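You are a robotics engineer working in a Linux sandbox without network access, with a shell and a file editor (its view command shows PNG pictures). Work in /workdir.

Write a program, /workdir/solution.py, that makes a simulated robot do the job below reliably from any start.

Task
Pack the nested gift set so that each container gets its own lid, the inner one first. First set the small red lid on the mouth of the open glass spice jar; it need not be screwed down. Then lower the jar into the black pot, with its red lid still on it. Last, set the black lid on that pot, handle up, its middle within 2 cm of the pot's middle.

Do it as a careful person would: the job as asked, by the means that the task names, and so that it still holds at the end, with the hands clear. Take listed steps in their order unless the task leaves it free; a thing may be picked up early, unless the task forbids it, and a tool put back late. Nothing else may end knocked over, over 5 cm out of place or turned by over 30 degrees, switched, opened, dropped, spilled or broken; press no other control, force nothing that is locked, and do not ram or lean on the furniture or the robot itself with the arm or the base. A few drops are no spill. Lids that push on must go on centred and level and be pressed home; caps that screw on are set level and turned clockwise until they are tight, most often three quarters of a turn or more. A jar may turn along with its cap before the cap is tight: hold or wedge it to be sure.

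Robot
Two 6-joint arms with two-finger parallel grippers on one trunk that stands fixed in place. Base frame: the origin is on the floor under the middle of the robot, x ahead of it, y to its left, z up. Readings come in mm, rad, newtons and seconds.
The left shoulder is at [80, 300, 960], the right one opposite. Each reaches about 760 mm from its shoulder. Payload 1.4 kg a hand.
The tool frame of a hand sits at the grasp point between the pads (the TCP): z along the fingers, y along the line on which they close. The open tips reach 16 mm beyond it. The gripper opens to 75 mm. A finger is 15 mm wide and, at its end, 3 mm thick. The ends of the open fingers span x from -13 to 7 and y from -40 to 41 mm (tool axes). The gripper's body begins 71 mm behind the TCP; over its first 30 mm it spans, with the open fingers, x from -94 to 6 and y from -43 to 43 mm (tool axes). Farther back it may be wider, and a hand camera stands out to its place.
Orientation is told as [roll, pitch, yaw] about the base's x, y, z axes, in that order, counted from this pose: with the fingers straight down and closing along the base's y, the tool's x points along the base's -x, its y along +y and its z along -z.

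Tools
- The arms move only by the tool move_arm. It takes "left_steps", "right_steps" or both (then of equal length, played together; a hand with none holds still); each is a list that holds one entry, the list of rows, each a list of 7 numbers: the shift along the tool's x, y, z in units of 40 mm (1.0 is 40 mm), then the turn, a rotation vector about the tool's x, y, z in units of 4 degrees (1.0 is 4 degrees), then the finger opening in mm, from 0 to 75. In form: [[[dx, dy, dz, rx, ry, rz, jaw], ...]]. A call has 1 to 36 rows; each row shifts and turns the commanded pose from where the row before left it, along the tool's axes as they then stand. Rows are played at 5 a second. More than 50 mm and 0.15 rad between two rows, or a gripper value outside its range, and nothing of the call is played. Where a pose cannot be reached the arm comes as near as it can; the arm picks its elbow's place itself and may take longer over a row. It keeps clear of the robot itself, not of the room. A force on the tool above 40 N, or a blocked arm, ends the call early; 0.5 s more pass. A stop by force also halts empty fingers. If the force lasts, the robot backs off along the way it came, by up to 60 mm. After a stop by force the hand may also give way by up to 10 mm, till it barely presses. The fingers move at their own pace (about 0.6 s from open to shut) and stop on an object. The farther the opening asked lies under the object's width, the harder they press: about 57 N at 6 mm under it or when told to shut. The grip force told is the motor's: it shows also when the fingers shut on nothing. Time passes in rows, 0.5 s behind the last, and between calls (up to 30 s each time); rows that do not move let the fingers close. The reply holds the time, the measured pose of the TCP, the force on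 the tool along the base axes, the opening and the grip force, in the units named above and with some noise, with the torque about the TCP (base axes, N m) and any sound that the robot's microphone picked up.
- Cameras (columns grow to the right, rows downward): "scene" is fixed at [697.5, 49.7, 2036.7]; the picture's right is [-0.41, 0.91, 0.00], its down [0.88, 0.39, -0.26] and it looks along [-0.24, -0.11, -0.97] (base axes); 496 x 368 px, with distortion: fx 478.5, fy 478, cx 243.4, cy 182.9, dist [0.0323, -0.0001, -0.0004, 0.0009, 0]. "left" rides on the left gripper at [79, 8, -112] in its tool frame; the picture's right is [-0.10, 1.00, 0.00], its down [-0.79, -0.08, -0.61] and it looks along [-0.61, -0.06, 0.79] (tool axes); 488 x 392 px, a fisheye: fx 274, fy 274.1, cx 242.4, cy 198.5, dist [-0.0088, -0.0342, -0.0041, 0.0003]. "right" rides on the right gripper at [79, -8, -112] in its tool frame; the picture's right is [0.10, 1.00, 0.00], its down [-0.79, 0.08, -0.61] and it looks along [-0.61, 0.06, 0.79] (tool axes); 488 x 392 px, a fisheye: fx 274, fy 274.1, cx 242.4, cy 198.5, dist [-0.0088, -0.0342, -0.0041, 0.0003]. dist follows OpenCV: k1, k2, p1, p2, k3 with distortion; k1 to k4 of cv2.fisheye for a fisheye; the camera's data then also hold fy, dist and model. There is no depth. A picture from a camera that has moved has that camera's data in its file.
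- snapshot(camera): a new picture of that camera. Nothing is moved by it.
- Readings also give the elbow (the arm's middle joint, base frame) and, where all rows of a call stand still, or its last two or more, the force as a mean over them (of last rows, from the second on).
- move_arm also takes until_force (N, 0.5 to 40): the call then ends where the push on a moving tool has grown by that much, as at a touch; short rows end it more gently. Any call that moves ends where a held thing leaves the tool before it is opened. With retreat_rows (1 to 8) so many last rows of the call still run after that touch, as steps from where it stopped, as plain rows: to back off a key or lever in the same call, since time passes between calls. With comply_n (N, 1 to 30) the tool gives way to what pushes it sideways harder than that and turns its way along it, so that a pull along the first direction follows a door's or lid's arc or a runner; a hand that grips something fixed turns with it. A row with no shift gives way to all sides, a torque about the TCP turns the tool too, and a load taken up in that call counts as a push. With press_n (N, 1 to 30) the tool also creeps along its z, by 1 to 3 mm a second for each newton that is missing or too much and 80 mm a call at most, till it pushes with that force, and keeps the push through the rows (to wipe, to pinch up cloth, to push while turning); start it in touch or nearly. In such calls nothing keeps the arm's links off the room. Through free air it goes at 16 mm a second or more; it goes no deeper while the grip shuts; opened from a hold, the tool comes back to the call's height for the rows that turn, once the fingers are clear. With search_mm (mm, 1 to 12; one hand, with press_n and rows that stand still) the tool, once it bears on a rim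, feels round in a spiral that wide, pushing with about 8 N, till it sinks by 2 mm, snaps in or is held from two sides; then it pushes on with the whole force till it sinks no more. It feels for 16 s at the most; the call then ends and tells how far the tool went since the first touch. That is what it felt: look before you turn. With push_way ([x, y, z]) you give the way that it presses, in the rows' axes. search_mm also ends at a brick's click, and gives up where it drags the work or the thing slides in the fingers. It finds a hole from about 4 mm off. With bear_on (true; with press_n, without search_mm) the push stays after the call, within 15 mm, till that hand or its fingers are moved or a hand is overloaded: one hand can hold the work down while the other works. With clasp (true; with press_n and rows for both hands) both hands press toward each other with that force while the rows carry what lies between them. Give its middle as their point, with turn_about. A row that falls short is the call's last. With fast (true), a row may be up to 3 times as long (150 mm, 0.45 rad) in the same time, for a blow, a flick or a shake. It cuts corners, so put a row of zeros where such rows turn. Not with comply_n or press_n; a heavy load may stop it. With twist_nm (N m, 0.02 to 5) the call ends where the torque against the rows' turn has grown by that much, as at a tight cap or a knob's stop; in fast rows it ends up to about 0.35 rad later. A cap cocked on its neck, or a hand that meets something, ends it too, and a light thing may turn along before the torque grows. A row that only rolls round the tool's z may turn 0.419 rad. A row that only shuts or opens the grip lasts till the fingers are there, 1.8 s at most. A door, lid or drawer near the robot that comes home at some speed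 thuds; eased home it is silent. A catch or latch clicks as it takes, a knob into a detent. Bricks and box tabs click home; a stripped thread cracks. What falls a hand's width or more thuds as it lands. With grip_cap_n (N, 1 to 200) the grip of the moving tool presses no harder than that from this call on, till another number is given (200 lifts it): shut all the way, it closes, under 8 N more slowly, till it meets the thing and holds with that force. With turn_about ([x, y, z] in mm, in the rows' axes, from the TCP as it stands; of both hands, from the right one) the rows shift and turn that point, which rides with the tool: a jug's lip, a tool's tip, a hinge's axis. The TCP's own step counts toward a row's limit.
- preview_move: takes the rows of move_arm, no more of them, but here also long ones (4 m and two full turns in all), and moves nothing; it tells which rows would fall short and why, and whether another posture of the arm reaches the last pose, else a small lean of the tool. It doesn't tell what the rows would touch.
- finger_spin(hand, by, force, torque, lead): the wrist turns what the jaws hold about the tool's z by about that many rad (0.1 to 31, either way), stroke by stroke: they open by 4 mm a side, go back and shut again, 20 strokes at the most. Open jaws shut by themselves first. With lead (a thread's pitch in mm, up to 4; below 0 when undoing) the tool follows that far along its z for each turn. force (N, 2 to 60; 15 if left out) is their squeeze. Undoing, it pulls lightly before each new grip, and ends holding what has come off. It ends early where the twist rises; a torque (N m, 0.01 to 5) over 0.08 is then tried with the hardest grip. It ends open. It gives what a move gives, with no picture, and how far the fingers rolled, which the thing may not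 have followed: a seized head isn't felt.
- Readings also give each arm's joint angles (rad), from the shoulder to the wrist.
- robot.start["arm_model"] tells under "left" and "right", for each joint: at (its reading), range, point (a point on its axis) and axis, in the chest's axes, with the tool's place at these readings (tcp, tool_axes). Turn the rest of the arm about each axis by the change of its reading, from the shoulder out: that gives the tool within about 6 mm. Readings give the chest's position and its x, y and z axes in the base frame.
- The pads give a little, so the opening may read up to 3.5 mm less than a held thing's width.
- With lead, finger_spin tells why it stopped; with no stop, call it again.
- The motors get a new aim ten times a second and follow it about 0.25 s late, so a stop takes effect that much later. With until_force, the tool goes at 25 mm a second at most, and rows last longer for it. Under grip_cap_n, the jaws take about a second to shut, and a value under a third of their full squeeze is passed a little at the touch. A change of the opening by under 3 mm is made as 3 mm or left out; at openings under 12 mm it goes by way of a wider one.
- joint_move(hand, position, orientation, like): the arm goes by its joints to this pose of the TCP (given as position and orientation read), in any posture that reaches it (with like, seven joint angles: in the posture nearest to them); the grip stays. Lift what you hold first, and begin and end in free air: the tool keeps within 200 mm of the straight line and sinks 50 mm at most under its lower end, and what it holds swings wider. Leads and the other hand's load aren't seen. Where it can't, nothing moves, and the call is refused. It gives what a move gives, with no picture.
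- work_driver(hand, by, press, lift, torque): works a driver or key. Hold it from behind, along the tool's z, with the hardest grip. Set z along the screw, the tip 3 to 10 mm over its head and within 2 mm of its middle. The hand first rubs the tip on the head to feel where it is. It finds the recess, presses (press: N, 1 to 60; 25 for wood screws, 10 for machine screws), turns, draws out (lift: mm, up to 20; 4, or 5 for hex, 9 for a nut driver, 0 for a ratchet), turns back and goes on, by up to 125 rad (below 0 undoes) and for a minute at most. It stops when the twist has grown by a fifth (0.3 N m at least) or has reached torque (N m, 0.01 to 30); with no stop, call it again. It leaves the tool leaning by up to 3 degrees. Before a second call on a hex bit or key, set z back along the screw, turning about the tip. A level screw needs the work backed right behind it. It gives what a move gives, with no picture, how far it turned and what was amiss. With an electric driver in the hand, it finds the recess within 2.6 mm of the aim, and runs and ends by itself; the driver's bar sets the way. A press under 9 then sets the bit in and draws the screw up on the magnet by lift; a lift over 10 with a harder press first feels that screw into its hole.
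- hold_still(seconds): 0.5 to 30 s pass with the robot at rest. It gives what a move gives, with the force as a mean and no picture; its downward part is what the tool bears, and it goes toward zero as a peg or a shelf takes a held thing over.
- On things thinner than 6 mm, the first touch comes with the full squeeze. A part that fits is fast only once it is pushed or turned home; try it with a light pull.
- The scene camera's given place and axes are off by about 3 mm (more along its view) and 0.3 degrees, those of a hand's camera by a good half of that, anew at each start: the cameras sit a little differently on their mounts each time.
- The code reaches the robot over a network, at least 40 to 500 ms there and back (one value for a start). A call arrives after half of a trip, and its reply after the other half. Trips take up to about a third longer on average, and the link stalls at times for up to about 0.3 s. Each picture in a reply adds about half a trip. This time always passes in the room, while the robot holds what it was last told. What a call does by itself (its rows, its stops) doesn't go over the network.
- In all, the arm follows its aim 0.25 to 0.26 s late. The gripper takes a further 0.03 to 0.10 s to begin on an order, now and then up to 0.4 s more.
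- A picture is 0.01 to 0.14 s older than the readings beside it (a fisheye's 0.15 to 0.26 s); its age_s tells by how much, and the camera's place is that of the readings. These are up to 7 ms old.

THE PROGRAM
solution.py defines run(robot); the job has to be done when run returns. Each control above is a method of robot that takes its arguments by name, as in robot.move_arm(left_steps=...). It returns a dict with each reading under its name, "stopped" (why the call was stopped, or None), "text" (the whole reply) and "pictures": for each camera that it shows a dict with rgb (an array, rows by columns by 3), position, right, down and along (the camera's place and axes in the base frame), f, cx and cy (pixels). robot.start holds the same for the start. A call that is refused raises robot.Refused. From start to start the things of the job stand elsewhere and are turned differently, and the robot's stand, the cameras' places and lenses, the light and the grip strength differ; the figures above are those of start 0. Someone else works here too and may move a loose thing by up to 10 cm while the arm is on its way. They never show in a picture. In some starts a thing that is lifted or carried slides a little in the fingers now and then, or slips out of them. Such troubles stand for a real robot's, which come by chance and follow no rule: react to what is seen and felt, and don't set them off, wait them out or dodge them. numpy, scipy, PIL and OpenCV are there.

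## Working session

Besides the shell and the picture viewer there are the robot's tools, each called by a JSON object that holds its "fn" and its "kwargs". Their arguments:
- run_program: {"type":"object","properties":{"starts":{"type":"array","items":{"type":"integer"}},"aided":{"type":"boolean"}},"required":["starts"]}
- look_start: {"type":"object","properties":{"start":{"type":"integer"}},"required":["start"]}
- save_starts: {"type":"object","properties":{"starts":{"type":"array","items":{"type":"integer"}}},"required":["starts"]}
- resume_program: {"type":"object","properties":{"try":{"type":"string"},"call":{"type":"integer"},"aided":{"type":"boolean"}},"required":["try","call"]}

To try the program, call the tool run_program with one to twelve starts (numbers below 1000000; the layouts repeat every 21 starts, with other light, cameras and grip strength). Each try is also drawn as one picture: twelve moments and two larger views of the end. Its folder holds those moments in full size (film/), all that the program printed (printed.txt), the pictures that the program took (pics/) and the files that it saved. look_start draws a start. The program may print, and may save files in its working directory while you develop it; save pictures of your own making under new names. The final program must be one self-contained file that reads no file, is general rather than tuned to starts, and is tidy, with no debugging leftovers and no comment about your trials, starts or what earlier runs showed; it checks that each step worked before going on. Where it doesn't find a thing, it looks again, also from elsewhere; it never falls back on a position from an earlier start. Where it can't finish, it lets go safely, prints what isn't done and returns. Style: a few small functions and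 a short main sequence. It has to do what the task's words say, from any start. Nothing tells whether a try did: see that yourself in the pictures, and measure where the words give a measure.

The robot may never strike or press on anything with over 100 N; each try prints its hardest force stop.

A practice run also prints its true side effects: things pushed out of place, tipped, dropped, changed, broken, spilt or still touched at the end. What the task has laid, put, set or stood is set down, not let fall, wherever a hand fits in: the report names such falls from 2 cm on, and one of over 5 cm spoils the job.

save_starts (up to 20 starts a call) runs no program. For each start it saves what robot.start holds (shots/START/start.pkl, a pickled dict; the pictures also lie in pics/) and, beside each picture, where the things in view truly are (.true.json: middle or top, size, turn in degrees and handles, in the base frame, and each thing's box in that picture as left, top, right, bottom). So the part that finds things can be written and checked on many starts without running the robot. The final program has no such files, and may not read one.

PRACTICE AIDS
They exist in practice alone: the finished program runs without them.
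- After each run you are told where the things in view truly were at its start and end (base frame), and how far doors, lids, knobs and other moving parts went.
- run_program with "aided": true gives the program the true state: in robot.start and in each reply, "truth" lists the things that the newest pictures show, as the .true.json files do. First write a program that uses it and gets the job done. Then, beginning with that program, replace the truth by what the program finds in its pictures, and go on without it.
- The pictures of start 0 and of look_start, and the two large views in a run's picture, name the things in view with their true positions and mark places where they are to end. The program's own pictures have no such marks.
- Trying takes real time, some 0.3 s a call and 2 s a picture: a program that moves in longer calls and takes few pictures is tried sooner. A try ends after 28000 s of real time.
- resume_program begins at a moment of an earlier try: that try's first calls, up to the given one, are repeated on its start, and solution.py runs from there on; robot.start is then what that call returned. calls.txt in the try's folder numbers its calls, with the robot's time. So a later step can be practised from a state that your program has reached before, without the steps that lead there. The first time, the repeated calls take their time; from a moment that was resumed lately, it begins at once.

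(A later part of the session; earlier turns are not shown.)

View /tmp/m0.png

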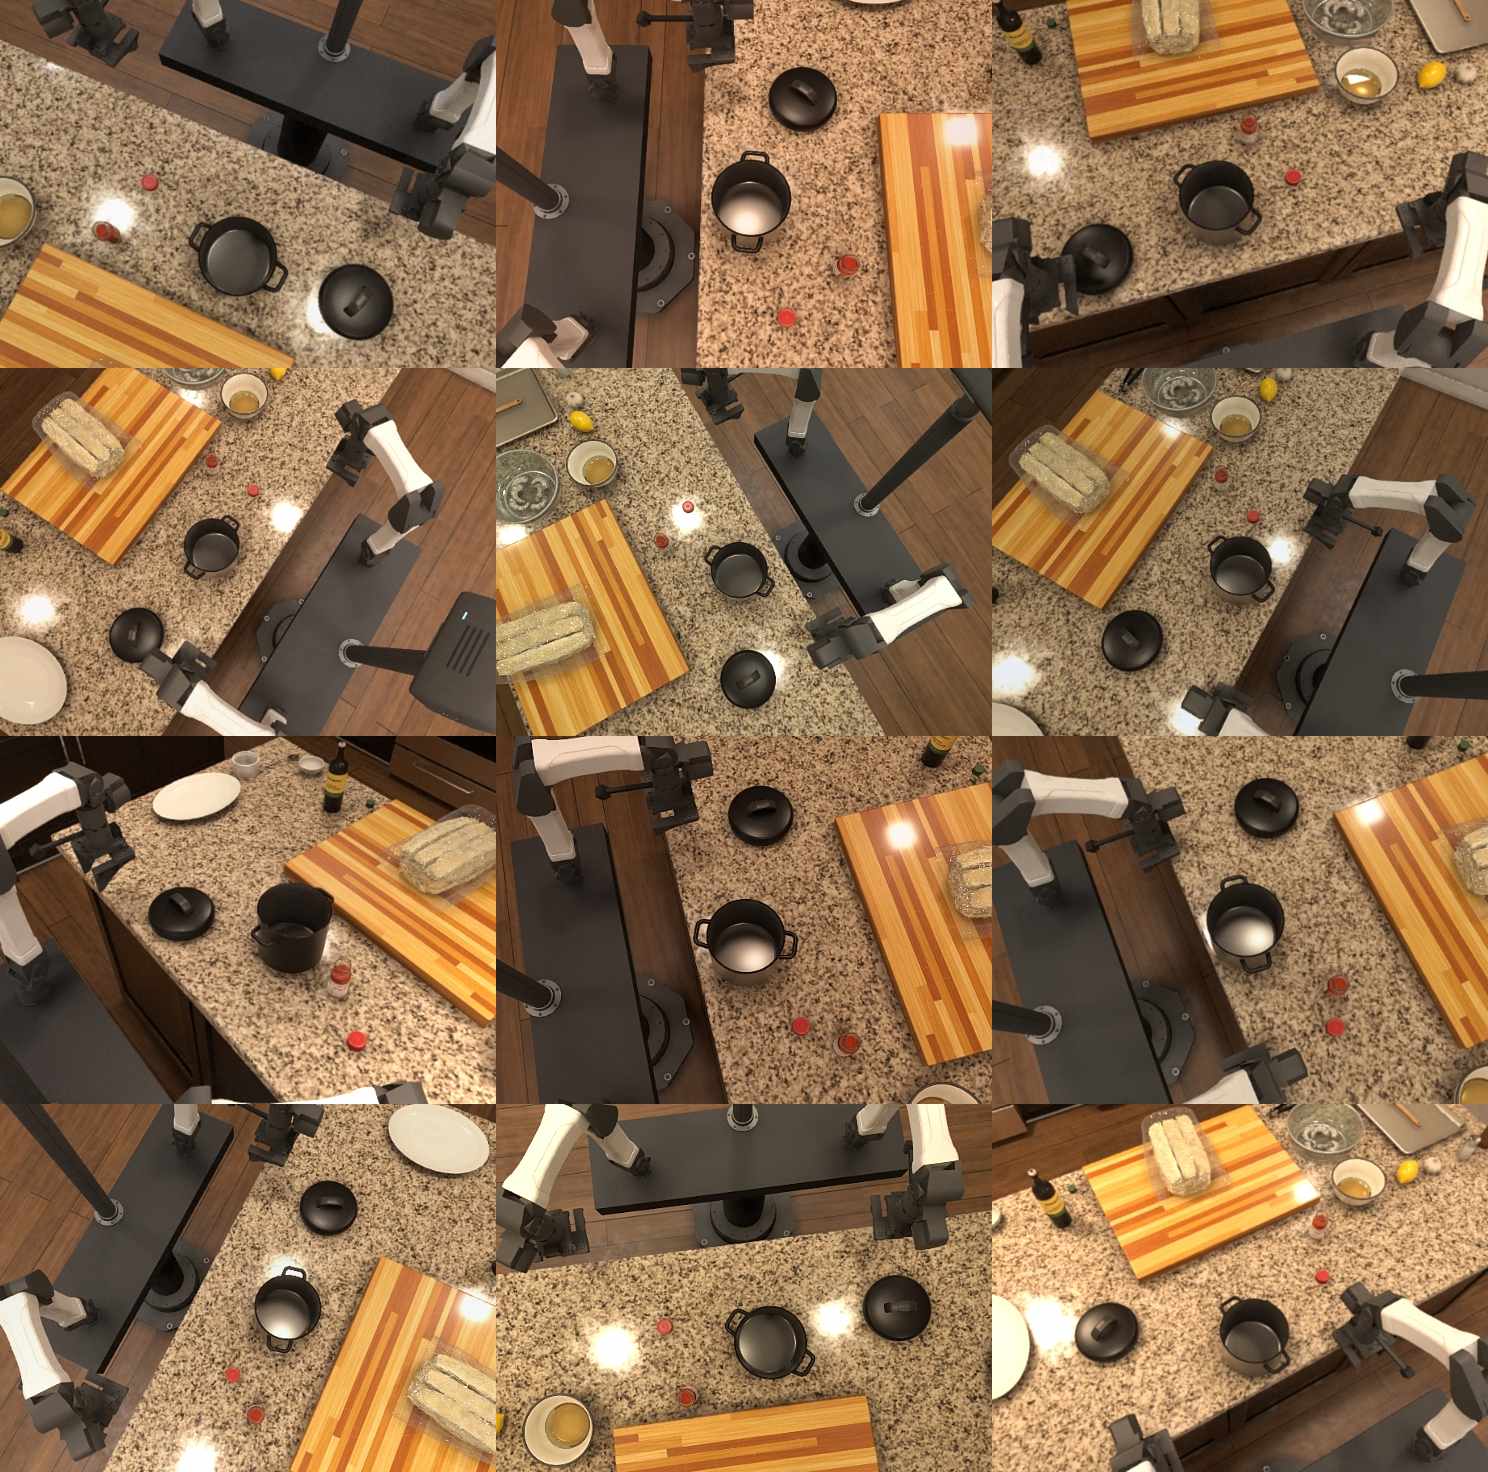

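View /tmp/m12.png

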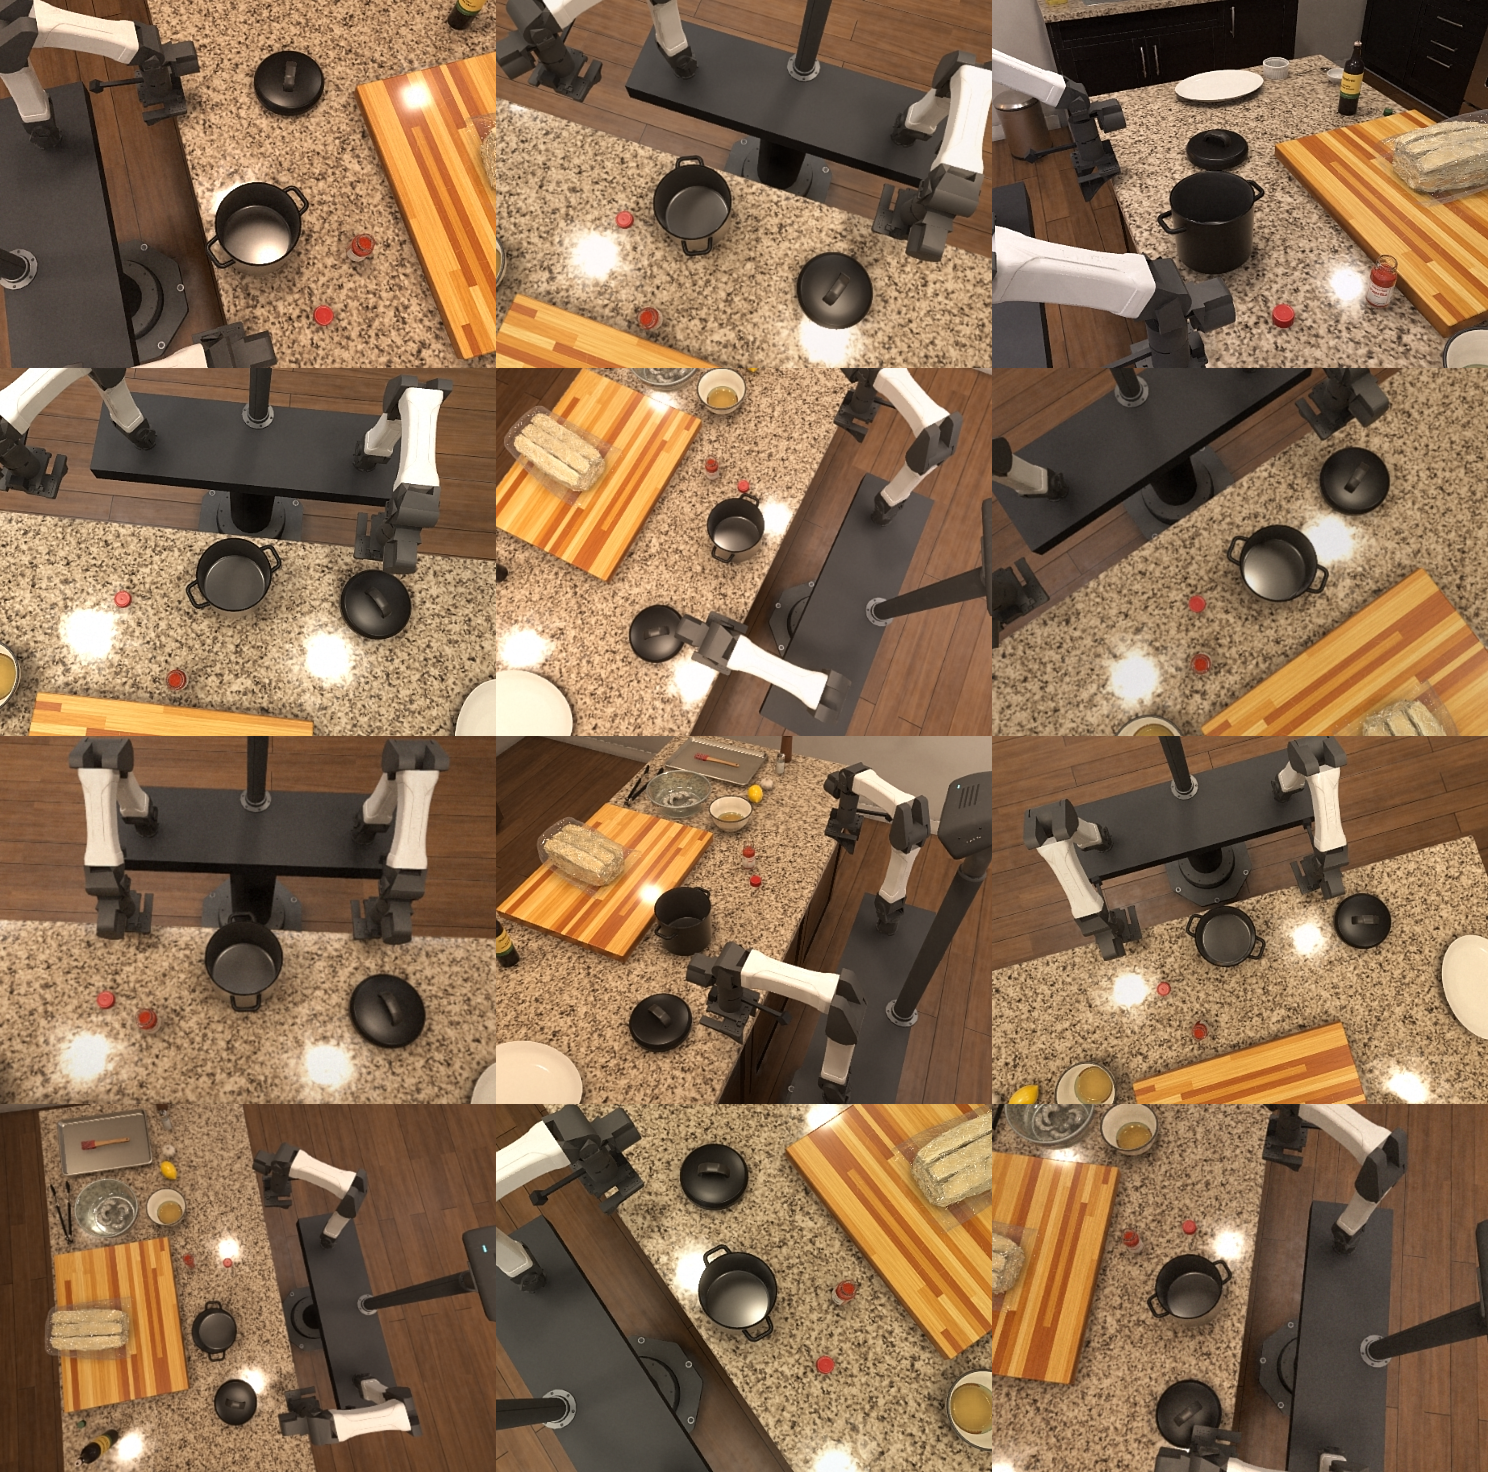

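```bash
cd /workdir; mkdir -p dev; cat > dev/kin0.py <<'E'
import pickle, json, numpy as np
from scipy.spatial.transform import Rotation as Rot
for i in (0,5,6):
    s=pickle.load(open(f'shots/{i}/start.pkl','rb'))
    for h in ('left','right'):
        m=s['arm_model'][h]
        # bring to zero configuration
        P=np.array(m['point']);A=np.array(m['axis']);t=np.array(m['tcp']);T=np.array(m['tool_axes']).T
        for j in range(6,-1,-1):
            if j==2: continue
            R=Rot.from_rotvec(-m['at'][j]*A[j]/np.linalg.norm(A[j])).as_matrix()
            for k in range(j+1,7):
                P[k]=P[j]+R@(P[k]-P[j]);A[k]=R@A[k]
            t=P[j]+R@(t-P[j]);T=R@T
        print(i,h,np.round(P,1).tolist(),np.round(A,3).tolist(),t.round(1),T.round(3).tolist())
# min tilt map
def ok(r,z,th,marg=0.0):
    th=np.radians(th)
    a=r-240.4*np.sin(th)+44*np.cos(th); b=z-960+240.4*np.cos(th)+44*np.sin(th)
    d=np.hypot(a,b)
    if d>516-marg: return False
    rel=np.arccos((d*d-264**2-252.3**2)/(2*264*252.3))
    q2=np.arctan2(a,b)-np.arctan2(252.3*np.sin(rel),264+252.3*np.cos(rel))
    q3=rel+np.radians(13.8)
    q4=np.pi-th-q2-q3
    return abs(q4)<1.535-marg*0.005
print('z\\r ',*[f'{r:4d}' for r in range(300,700,25)])
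for z in range(920,1240,20):
    print(z,*[f'{next((t for t in range(-20,120) if ok(r,z,t,6)),999):4d}' for r in range(300,700,25)])
for i in range(21):
    t=json.load(open(f'shots/{i}/pics/000_scene.true.json'))
    o=f'{i:2d} '
    for th in t['things']:
        c=th['centre']
        o+=f"{th['name'][:9]:9s} R{np.hypot(c[0]-60,c[1]+300)-20:4.0f} L{np.hypot(c[0]-60,c[1]-300)-20:4.0f} yaw{th['yaw']:5.0f} | "
    print(o)
E
python dev/kin0.py
python -c "
import pickle,cv2,numpy as np
a=[]
for i,b in ((14,(10,60,170,220)),(7,(70,0,230,160)),(19,(180,190,340,350)),(6,(0,30,160,190))):
    s=pickle.load(open(f'shots/{i}/start.pkl','rb'))['pictures']['scene']['rgb']
    a.append(cv2.resize((255*(s[b[1]:b[3],b[0]:b[2]]/255.)**0.6).astype(np.uint8),None,fx=3,fy=3,interpolation=cv2.INTER_CUBIC))
cv2.imwrite('/tmp/a.png',np.vstack([np.hstack(a[:2]),np.hstack(a[2:])])[...,::-1])"
```

```text
0 left [[60.0, 300.0, -40.9], [80.0, 300.0, 0.0], [80.0, 300.0, 0.0], [80.0, 300.0, 264.0], [20.0, 300.0, 509.0], [-19.4, 300.0, 583.1], [20.0, 264.7, 583.1]] [[0.0, 0.0, -1.0], [-0.0, 1.0, 0.0], [0.0, 0.0, 0.0], [-0.0, 1.0, -0.0], [-0.0, 1.0, -0.0], [-1.0, -0.0, 0.0], [-0.0, 1.0, 0.0]] [ 64.  133.6 583.1] [[1.0, 0.0, 0.0], [0.0, -0.0, -1.0], [-0.0, 1.0, -0.0]]
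0 right [[60.0, -300.0, -40.9], [80.0, -300.0, 0.0], [80.0, -300.0, 0.0], [79.9, -300.0, 264.0], [19.9, -300.0, 509.0], [-19.6, -300.0, 583.0], [19.9, -264.7, 583.0]] [[0.0, 0.0, 1.0], [-0.0, 1.0, 0.0], [0.0, 0.0, 0.0], [-0.0, 1.0, -0.0], [-0.0, 1.0, -0.0], [1.0, 0.0, 0.0], [-0.0, 1.0, -0.0]] [  63.8 -133.7  583. ] [[1.0, 0.0, -0.0], [0.0, -0.0, 1.0], [0.0, -1.0, -0.0]]
5 left [[60.0, 300.0, -40.9], [80.0, 300.0, -0.0], [80.0, 300.0, -0.0], [80.0, 300.0, 264.0], [20.0, 300.0, 509.1], [-19.4, 300.0, 583.0], [20.1, 264.7, 583.0]] [[0.0, 0.0, -1.0], [0.0, 1.0, 0.0], [0.0, 0.0, 0.0], [0.0, 1.0, 0.0], [0.0, 1.0, -0.0], [-1.0, 0.0, 0.0], [0.0, 1.0, -0.0]] [ 64.  133.7 583. ] [[1.0, 0.0, -0.0], [-0.0, -0.0, -1.0], [-0.0, 1.0, 0.0]]
5 right [[60.0, -300.0, -40.9], [80.0, -300.0, 0.0], [80.0, -300.0, 0.0], [80.0, -300.0, 264.0], [20.0, -300.0, 509.1], [-19.5, -300.0, 583.1], [19.9, -264.7, 583.2]] [[0.0, 0.0, 1.0], [-0.0, 1.0, 0.0], [0.0, 0.0, 0.0], [-0.0, 1.0, 0.0], [-0.0, 1.0, 0.0], [1.0, 0.0, -0.0], [-0.0, 1.0, -0.0]] [  63.9 -133.7  583.1] [[1.0, -0.0, -0.0], [0.0, -0.0, 1.0], [-0.0, -1.0, -0.0]]
6 left [[60.0, 300.0, -40.9], [80.0, 300.0, 0.0], [80.0, 300.0, 0.0], [80.0, 300.0, 264.0], [19.9, 300.0, 509.0], [-19.6, 300.0, 583.1], [19.9, 264.8, 583.0]] [[0.0, 0.0, -1.0], [0.0, 1.0, 0.0], [0.0, 0.0, 0.0], [0.0, 1.0, -0.0], [0.0, 1.0, -0.0], [-1.0, 0.0, 0.0], [0.0, 1.0, 0.0]] [ 63.9 133.7 583.1] [[1.0, 0.0, -0.0], [-0.0, -0.0, -1.0], [-0.0, 1.0, -0.0]]
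6 right [[60.0, -300.0, -40.9], [80.0, -300.0, 0.0], [80.0, -300.0, 0.0], [80.0, -300.0, 264.0], [20.1, -300.0, 509.0], [-19.4, -300.0, 582.9], [20.0, -264.8, 582.8]] [[0.0, 0.0, 1.0], [0.0, 1.0, 0.0], [0.0, 0.0, 0.0], [0.0, 1.0, -0.0], [0.0, 1.0, 0.0], [1.0, -0.0, -0.0], [0.0, 1.0, 0.0]] [  64.1 -133.8  582.8] [[1.0, -0.0, 0.0], [-0.0, 0.0, 1.0], [0.0, -1.0, 0.0]]
z\r   300  325  350  375  400  425  450  475  500  525  550  575  600  625  650  675
920  -17  -13  -10   -6   -2    2    7   13   18   24   29   35   40   46   52   58
940  -13  -10   -7   -3    0    4    9   15   20   26   31   37   42   48   54   60
960   -9   -7   -3    0    3    7   11   17   23   28   33   38   44   49   55   62
980   -5   -3    0    3    6   10   14   20   25   30   35   41   46   51   57   63
1000   -1    1    3    6    9   13   17   22   28   33   38   43   48   53   59   65
1020    3    5    7    9   12   16   20   25   30   35   40   45   50   56   61   67
1040    7    8   11   13   16   19   23   28   33   38   43   48   53   58   63   70
1060   11   12   14   16   19   22   26   31   36   41   45   50   55   60   66   72
1080   15   16   18   20   22   25   30   35   39   44   48   53   58   63   68   75
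1100   19   20   22   24   26   29   34   38   42   47   51   56   61   66   71   77
1120   23   24   26   27   30   33   37   41   46   50   54   59   63   68   74   80
1140   27   28   29   31   33   37   41   45   49   53   57   62   66   71   77   83
1160   32   32   33   35   37   41   45   49   53   57   61   65   70   74   80   86
1180   36   36   37   39   42   45   49   52   56   60   64   68   73   78   83   90
1200   40   40   41   43   46   49   53   56   60   64   67   72   76   81   87   94
1220   44   44   45   48   51   54   57   60   64   67   71   75   80   85   91   98
 0 lid       R 431 L 706 yaw  -90 | paprika j R 580 L 825 yaw    3 | black pot R 594 L 594 yaw  175 | black pot R 749 L 491 yaw  -20 | 
 1 lid       R 431 L 706 yaw  -90 | paprika j R 571 L 719 yaw -174 | black pot R 434 L 485 yaw   -6 | black pot R 717 L 483 yaw  -39 | 
 2 lid       R 431 L 706 yaw  -90 | paprika j R 579 L 750 yaw -142 | black pot R 446 L 528 yaw  127 | black pot R 624 L 358 yaw -135 | 
 3 lid       R 431 L 706 yaw  -90 | paprika j R 590 L 808 yaw -142 | black pot R 498 L 515 yaw   -2 | black pot R 772 L 468 yaw  -62 | 
 4 lid       R 431 L 706 yaw  -90 | paprika j R 566 L 734 yaw  123 | black pot R 499 L 480 yaw -150 | black pot R 784 L 517 yaw    1 | 
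 5 lid       R 486 L 701 yaw  -90 | paprika j R 620 L 836 yaw -116 | black pot R 496 L 527 yaw -108 | black pot R 813 L 589 yaw  -16 | 
 6 lid       R 431 L 706 yaw  -90 | paprika j R 510 L 667 yaw  -29 | black pot R 572 L 578 yaw  -88 | black pot R 634 L 359 yaw   92 | 
 7 lid       R 437 L 668 yaw  -90 | paprika j R 506 L 764 yaw  -10 | black pot R 442 L 478 yaw -113 | black pot R 770 L 484 yaw  177 | 
 8 lid       R 481 L 738 yaw  -90 | paprika j R 523 L 707 yaw  132 | black pot R 479 L 481 yaw  172 | black pot R 807 L 565 yaw  126 | 
 9 lid       R 431 L 706 yaw  -90 | paprika j R 526 L 815 yaw  151 | black pot R 533 L 604 yaw -167 | black pot R 731 L 470 yaw -158 | 
10 lid       R 431 L 706 yaw  -90 | paprika j R 608 L 798 yaw  156 | black pot R 571 L 593 yaw  141 | black pot R 755 L 459 yaw  -94 | 
11 lid       R 480 L 776 yaw  -90 | paprika j R 618 L 914 yaw -105 | black pot R 467 L 515 yaw   98 | black pot R 832 L 611 yaw  -66 | 
12 lid       R 481 L 738 yaw  -90 | paprika j R 602 L 744 yaw   34 | black pot R 446 L 544 yaw  -69 | black pot R 786 L 567 yaw   67 | 
13 lid       R 431 L 706 yaw  -90 | paprika j R 636 L 743 yaw -176 | black pot R 410 L 548 yaw  -64 | black pot R 670 L 433 yaw  161 | 
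14 lid       R 481 L 738 yaw  -90 | paprika j R 657 L 886 yaw  -53 | black pot R 495 L 560 yaw   99 | black pot R 798 L 573 yaw  131 | 
15 lid       R 431 L 706 yaw  -90 | paprika j R 627 L 724 yaw  159 | black pot R 464 L 477 yaw   34 | black pot R 721 L 381 yaw -142 | 
16 lid       R 448 L 631 yaw  -90 | paprika j R 556 L 709 yaw -161 | black pot R 474 L 475 yaw    1 | black pot R 788 L 452 yaw   38 | 
17 lid       R 448 L 631 yaw  -90 | paprika j R 549 L 757 yaw  125 | black pot R 564 L 543 yaw  124 | black pot R 714 L 405 yaw  -69 | 
18 lid       R 480 L 776 yaw  -90 | paprika j R 535 L 729 yaw  138 | black pot R 494 L 507 yaw   95 | black pot R 767 L 478 yaw -158 | 
19 lid       R 431 L 706 yaw  -90 | paprika j R 487 L 794 yaw -118 | black pot R 628 L 597 yaw  172 | black pot R 767 L 460 yaw  -19 | 
20 lid       R 486 L 701 yaw  -90 | paprika j R 637 L 757 yaw  128 | black pot R 485 L 489 yaw  143 | black pot R 819 L 460 yaw -106 | 
```

View /tmp/a.png

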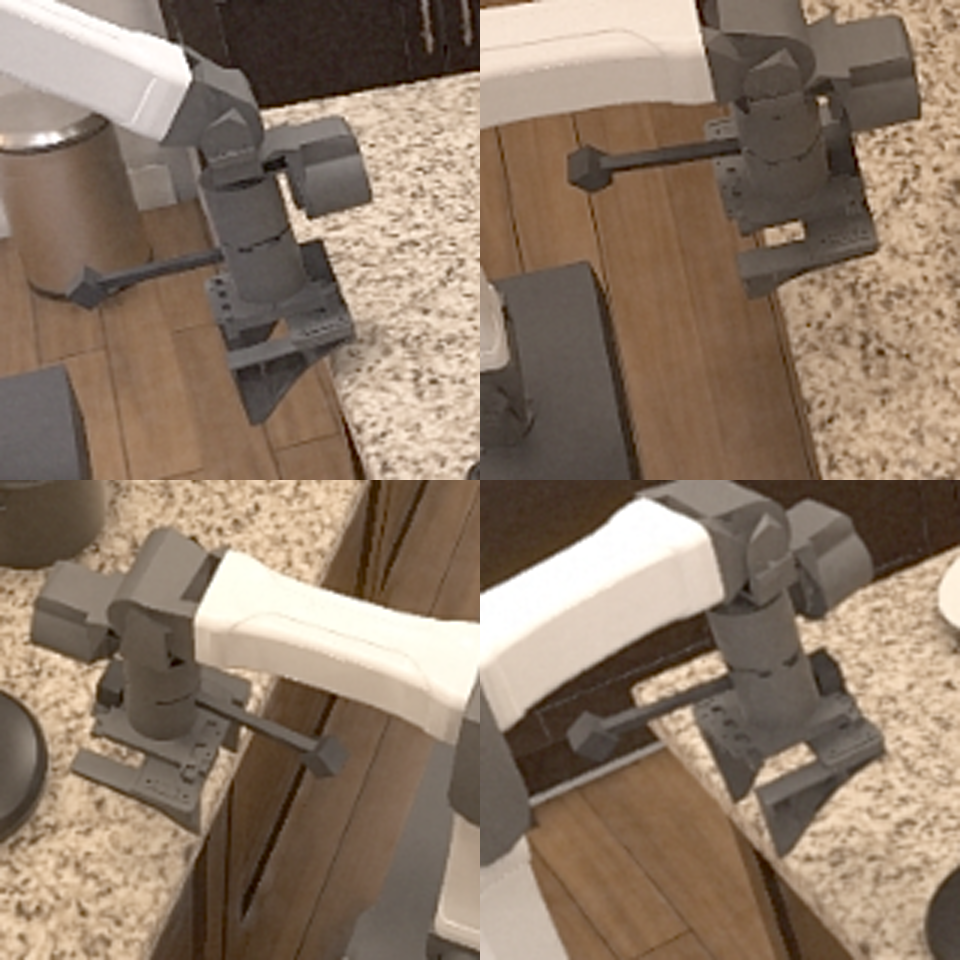

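```bash
cd /workdir; cat > dev/base.py <<'E'
import numpy as np, cv2, pickle
from scipy.spatial.transform import Rotation as Rot
DOWN = np.diag([-1.0, 1.0, -1.0])
def pose_of(rep, hand):
    return np.array(rep[hand + "_position"], float), Rot.from_euler("xyz", rep[hand + "_orientation"]).as_matrix() @ DOWN
def tool_axes(tilt, heading):
    return Rot.from_euler("yz", [-tilt, heading], degrees=True).as_matrix() @ DOWN
def rows_between(p0, R0, p1, R1, jaw, step=30.0, turn=0.12):
    rv = Rot.from_matrix(R0.T @ R1).as_rotvec()
    n = max(1, int(np.ceil(max(np.linalg.norm(p1 - p0) / step, np.linalg.norm(rv) / turn))))
    rows = []
    for i in range(n):
        R = R0 @ Rot.from_rotvec(rv * i / n).as_matrix()
        rows.append([*(R.T @ (p1 - p0) / n / 40), *(np.degrees(rv) / n / 4), jaw])
    return [[float(v) for v in r] for r in rows]
LOG = []
class Arm:
    def __init__(s, robot, hand):
        s.robot, s.hand = robot, hand
        s.p, s.R = pose_of(robot.start, hand)
        s.jaw = 75.0
    def go(s, p, tilt, heading, jaw=None, step=30.0, tag="", **kw):
        p = np.array(p, float); R = tool_axes(tilt, heading)
        if jaw is not None: s.jaw = jaw
        rows = rows_between(s.p, s.R, p, R, s.jaw, step)
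        rep = s.robot.move_arm(**{s.hand + "_steps": [rows]}, **kw)
        s.p, s.R = p, R
        mp, mR = pose_of(rep, s.hand)
        print(tag, s.hand, "t", rep["clock"], "cmd", p.round(1), tilt, heading, "err", (mp - p).round(1), np.degrees(Rot.from_matrix(mR @ R.T).as_rotvec()).round(1), "F", rep[s.hand + "_contact_force"], "w", rep[s.hand + "_gripper_width"], rep["stopped"], list(rep["pictures"]))
        LOG.append((tag, rep))
        return rep
E
cat > dev/e1.py <<'E'
def run(robot):
    print(robot.start["truth"])
    r, l = Arm(robot, "right"), Arm(robot, "left")
    rep = r.go([280, -400, 1080], 25, 0, tag="a")
    print(rep["text"]); print(list(rep))
    print(robot.preview_move(right_steps=[rows_between(r.p, r.R, np.array([700, -300, 1080.]), r.R, 75, 100)])["text"])
    r.go([400, -290, 1060], 30, 0, tag="b")
    r.go([400, -290, 1060], 30, 0, tag="b0")
    r.go([400, -290, 1060], 30, 0, tag="b1")
    r.go([490, -272, 980], 30, 3, tag="c")
    r.go([600, -295, 1060], 50, 0, tag="d")
    r.go([620, -295, 1010], 50, 0, tag="e")
    r.go([610, -295, 975], 50, 0, tag="f")
    r.go([500, -295, 1100], 50, 0, tag="g")
    r.go([520, -50, 1130], 55, 28, tag="h")
    l.go([400, 300, 1080], 35, 0, tag="i")
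    l.go([530, 280, 1020], 45, -3, tag="j")
    l.go([480, 330, 1000], 60, -35, tag="k")
    rep = robot.snapshot(camera="scene"); LOG.append(("s", rep)); print(rep["text"], list(rep))
    pickle.dump(LOG, open("log.pkl", "wb"))
E
cat dev/base.py dev/e1.py > solution.py
```

```text
(no output)
```

{"fn": "run_program", "kwargs": {"starts": [0], "aided": true}}

```text
start 0: the program ran to its end; ended at 25 s after 15 calls; force stops 0; side effects: none; picture: runs/003_start0/film.png
truly, at the start (base frame, mm): lid middle [510.0, -270.0, 923.0], turned -90.0 degrees; paprika jar middle [660.0, -295.0, 964.0], turned 3.0 degrees; black pot middle [596.0, 0.0, 983.0], turned 175.0 degrees; black pot lid middle [570.0, 275.0, 949.0], turned -20.0 degrees
truly, at the end (base frame, mm): lid middle [510.0, -270.0, 923.0], turned -90.0 degrees; paprika jar middle [660.0, -295.0, 964.0], turned 3.0 degrees; black pot middle [596.0, 0.0, 983.0], turned 175.0 degrees; black pot lid middle [570.0, 275.0, 949.0], turned -20.0 degrees; serving platter middle [750.0, 605.0, 928.0], turned 0.0 degrees
 [-0.005, -0.43, 0.002]
right_contact_force: [2.4, -3.3, 4.2]
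right_ft_torque: [-0.02, 0.12, 0.02]
right_gripper_width: 75.2
right_gripper_force: 0.1
right_joint angles: [-0.492, -0.246, 0.0, 1.644, 1.358, 1.375, -0.456]
right_elbow: [20.9, -279.0, 1215.9]
right joints allow a turn about the tool's z of: [2.793, -1.571]
chest position: [-0.0, -0.0, 960.1]
chest axes: [[1.0, 0.0, 0.0], [0.0, 1.0, 0.0], [0.0, 0.0, 1.0]]
['stopped', 'text', 'clock', 'left_position', 'left_orientation', 'left_contact_force', 'left_ft_torque', 'left_gripper_width', 'left_gripper_force', 'left_joint angles', 'left_elbow', 'right_position', 'right_orientation', 'right_contact_force', 'right_ft_torque', 'right_gripper_width', 'right_gripper_force', 'right_joint angles', 'right_elbow', "right joints allow a turn about the tool's z of", 'chest position', 'chest axes', 'truth', 'pictures']
right hand would fall short: row 3, 4, 5 (row 3: joint 4 at its end (1 is at the shoulder); short by 21.0 mm and 0.0 rad; no clear posture reaches the last pose from here)
b right t 4.1 cmd [ 400. -290. 1060.] 30 0 err [-4.9 -1.1 -1.8] [ 0.1  0.6 -0.1] F [-4.5, -1.4, -4.2] w 75.2 None []
b0 right t 5.1 cmd [ 400. -290. 1060.] 30 0 err [-4.8 -0.9 -2.1] [ 0.1  0.7 -0.1] F [-3.0, -0.9, -2.0] w 75.2 None []
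b1 right t 6.3 cmd [ 400. -290. 1060.] 30 0 err [-4.7 -0.9 -2. ] [ 0.1  0.6 -0.1] F [-3.4, -0.7, -2.7] w 75.2 None []
c right t 8.2 cmd [ 490. -272.  980.] 30 3 err [-4.8 -2.8  0.4] [-0.1  0.4 -0.5] F [-6.9, -1.6, -2.6] w 75.2 None []
d right t 10.3 cmd [ 600. -295. 1060.] 50 0 err [-3.9  1.8 -0.3] [-0.1  0.3  0.2] F [0.3, 0.0, -0.1] w 75.2 None []
e right t 11.5 cmd [ 620. -295. 1010.] 50 0 err [-2.2  0.9  6.1] [-0.1 -0.6  0.1] F [-0.2, 1.1, 1.7] w 75.2 None []
f right t 12.8 cmd [ 610. -295.  975.] 50 0 err [ -1.1  -0.5 -10. ] [-0.1  1.3 -0. ] F [7.9, 1.2, 1.5] w 75.2 None []
g right t 14.9 cmd [ 500. -295. 1100.] 50 0 err [ 1.4 -0.5 -5. ] [-0.1  0.6  0. ] F [-0.9, 1.1, -2.7] w 75.2 None []
h right t 17.6 cmd [ 520.  -50. 1130.] 55 28 err [ 0.7 -4.   3. ] [ 0.2 -0.3 -0.5] F [-0.7, -0.7, 0.2] w 75.2 None []
i left t 19.8 cmd [ 400.  300. 1080.] 35 0 err [ 0.1  0.5 -0.5] [0.2 0.5 0.1] F [5.5, -0.3, 5.0] w 75.2 None []
j left t 21.8 cmd [ 530.  280. 1020.] 45 -3 err [-3.6  3.4 -0.7] [0.  0.7 0.4] F [-1.3, 0.1, -0.6] w 75.2 None []
k left t 23.8 cmd [ 480.  330. 1000.] 60 -35 err [ 2.2  0.6 -1. ] [0.1 0.1 0. ] F [-0.1, -2.1, -1.5] w 75.2 None []
taken ['stopped', 'text', 'taken', 'truth', 'pictures']
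```

```bash
cd /workdir; ls runs/003_start0 runs/003_start0/*/; cat runs/003_start0/calls.txt | head -5 | cut -c1-300; cat >> dev/base.py <<'E'
def snap(robot, cam, tag=""):
    rep = robot.snapshot(camera=cam)
    LOG.append(("snap " + tag, rep))
    return rep["pictures"][cam]
E
cat > dev/e1.py <<'E'
def run(robot):
    LOG.append(("start", robot.start))
    r, l = Arm(robot, "right"), Arm(robot, "left")
    r.go([280, -400, 1080], 25, 0, tag="a")
    for tag, p, t, h in (("b", [400, -290, 1060], 30, 0), ("c", [490, -272, 980], 30, 3), ("d", [600, -295, 1060], 50, 0), ("f", [610, -295, 975], 50, 0), ("g", [500, -295, 1100], 50, 0), ("h", [520, -50, 1130], 55, 28)):
        r.go(p, t, h, tag=tag); snap(robot, "right", tag)
    for tag, p, t, h in (("i", [400, 300, 1080], 35, 0), ("j", [530, 280, 1020], 45, -3), ("k", [480, 330, 1000], 60, -35)):
        l.go(p, t, h, tag=tag); snap(robot, "left", tag)
    snap(robot, "scene")
    pickle.dump(LOG, open("log.pkl", "wb"))
E
cat dev/base.py dev/e1.py > solution.py
```

```text
runs/003_start0:
calls.txt
film
film.png
log.pkl
pics
printed.txt
solution.py

runs/003_start0/film/:
00_0s.png
01_5s.png
02_5s.png
03_10s.png
04_10s.png
05_18s.png
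06_18s.png
07_24s.png
08_24s.png
09_24s.png
10_24s.png
11_25s.png

runs/003_start0/pics/:
000_left.json
000_left.png
000_right.json
000_right.png
000_scene.json
000_scene.png
019_scene.json
019_scene.png
1 1.6 s move_arm
2 1.9 s preview_move
3 4.1 s move_arm
4 5.1 s move_arm
5 6.3 s move_arm
```

{"fn": "run_program", "kwargs": {"starts": [0], "aided": true}}

```text
start 0: the program ran to its end; ended at 26 s after 20 calls; force stops 0; side effects: none; picture: runs/004_start0/film.png
truly, at the start (base frame, mm): lid middle [510.0, -270.0, 923.0], turned -90.0 degrees; paprika jar middle [660.0, -295.0, 964.0], turned 3.0 degrees; black pot middle [596.0, 0.0, 983.0], turned 175.0 degrees; black pot lid middle [570.0, 275.0, 949.0], turned -20.0 degrees
truly, at the end (base frame, mm): lid middle [510.0, -270.0, 923.0], turned -90.0 degrees; paprika jar middle [660.0, -295.0, 964.0], turned 3.0 degrees; black pot middle [596.0, 0.0, 983.0], turned 175.0 degrees; black pot lid middle [570.0, 275.0, 949.0], turned -20.0 degrees; serving platter middle [750.0, 605.0, 928.0], turned 0.0 degrees
a right t 1.6 cmd [ 280. -400. 1080.] 25 0 err [-1.6 -2.1 -0.7] [-0.3  0.4 -0. ] F [2.4, -3.3, 4.2] w 75.2 None []
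b right t 3.8 cmd [ 400. -290. 1060.] 30 0 err [-4.3 -1.  -1.3] [ 0.1  0.5 -0.1] F [-0.7, -0.1, -0.3] w 75.2 None []
c right t 6.3 cmd [ 490. -272.  980.] 30 3 err [-3.9 -2.  -1.6] [-0.   0.5 -0.6] F [-4.6, -1.1, -1.0] w 75.2 None []
d right t 8.8 cmd [ 600. -295. 1060.] 50 0 err [-2.2  2.7  2.3] [-0.1  0.1  0.1] F [-10.0, 0.3, -5.1] w 75.2 None []
f right t 10.9 cmd [ 610. -295.  975.] 50 0 err [-0.8  0.9  9.6] [-0.1 -0.6  0. ] F [1.9, -0.1, 3.8] w 75.2 None []
g right t 13.6 cmd [ 500. -295. 1100.] 50 0 err [ 1.5 -0.3 -9.8] [-0.1  0.8 -0.1] F [2.2, 1.1, -1.0] w 75.2 None []
h right t 17.1 cmd [ 520.  -50. 1130.] 55 28 err [-0.4 -4.2  1.4] [ 0.2 -0.4 -0.7] F [-7.6, -5.2, -7.4] w 75.2 None []
i left t 19.7 cmd [ 400.  300. 1080.] 35 0 err [ 0.8  0.8 -1.8] [ 0.1  0.7 -0. ] F [1.1, 0.4, 2.0] w 75.2 None []
j left t 22.2 cmd [ 530.  280. 1020.] 45 -3 err [-3.7  1.4  0.8] [0.1 0.7 0.5] F [-8.7, 1.7, -4.3] w 75.2 None []
k left t 24.9 cmd [ 480.  330. 1000.] 60 -35 err [ 1.4 -0.8  0.1] [ 0.1 -0.   0.1] F [4.5, 2.2, 1.8] w 75.2 None []
```

```bash
cd /workdir; cat > dev/mont.py <<'E'
import sys, cv2, numpy as np
def mont(ims, cols, out, scale=1.0, gamma=1.0):
    ims=[cv2.imread(i) if isinstance(i,str) else i for i in ims]
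    h=max(i.shape[0] for i in ims); w=max(i.shape[1] for i in ims)
    ims=[cv2.copyMakeBorder(i,0,h-i.shape[0],0,w-i.shape[1],cv2.BORDER_CONSTANT) for i in ims]
    while len(ims)%cols: ims.append(np.zeros_like(ims[0]))
    m=np.vstack([np.hstack(ims[k:k+cols]) for k in range(0,len(ims),cols)])
    if gamma!=1: m=(255*(m/255.)**gamma).astype(np.uint8)
    if scale!=1: m=cv2.resize(m,None,fx=scale,fy=scale,interpolation=cv2.INTER_AREA if scale<1 else cv2.INTER_CUBIC)
    cv2.imwrite(out,m)
if __name__=="__main__":
    mont(sys.argv[3:],int(sys.argv[1]),'/tmp/a.png',float(sys.argv[2]))
E
ls runs/004_start0/pics/*.png; python dev/mont.py 3 1 $(ls runs/004_start0/pics/*.png | tail -n +4 | head -9)
```

```text
runs/004_start0/pics/000_left.png
runs/004_start0/pics/000_right.png
runs/004_start0/pics/000_scene.png
runs/004_start0/pics/003_right.png
runs/004_start0/pics/006_right.png
runs/004_start0/pics/008_right.png
runs/004_start0/pics/010_right.png
runs/004_start0/pics/013_right.png
runs/004_start0/pics/016_right.png
runs/004_start0/pics/018_left.png
runs/004_start0/pics/021_left.png
runs/004_start0/pics/023_left.png
runs/004_start0/pics/024_scene.png
```

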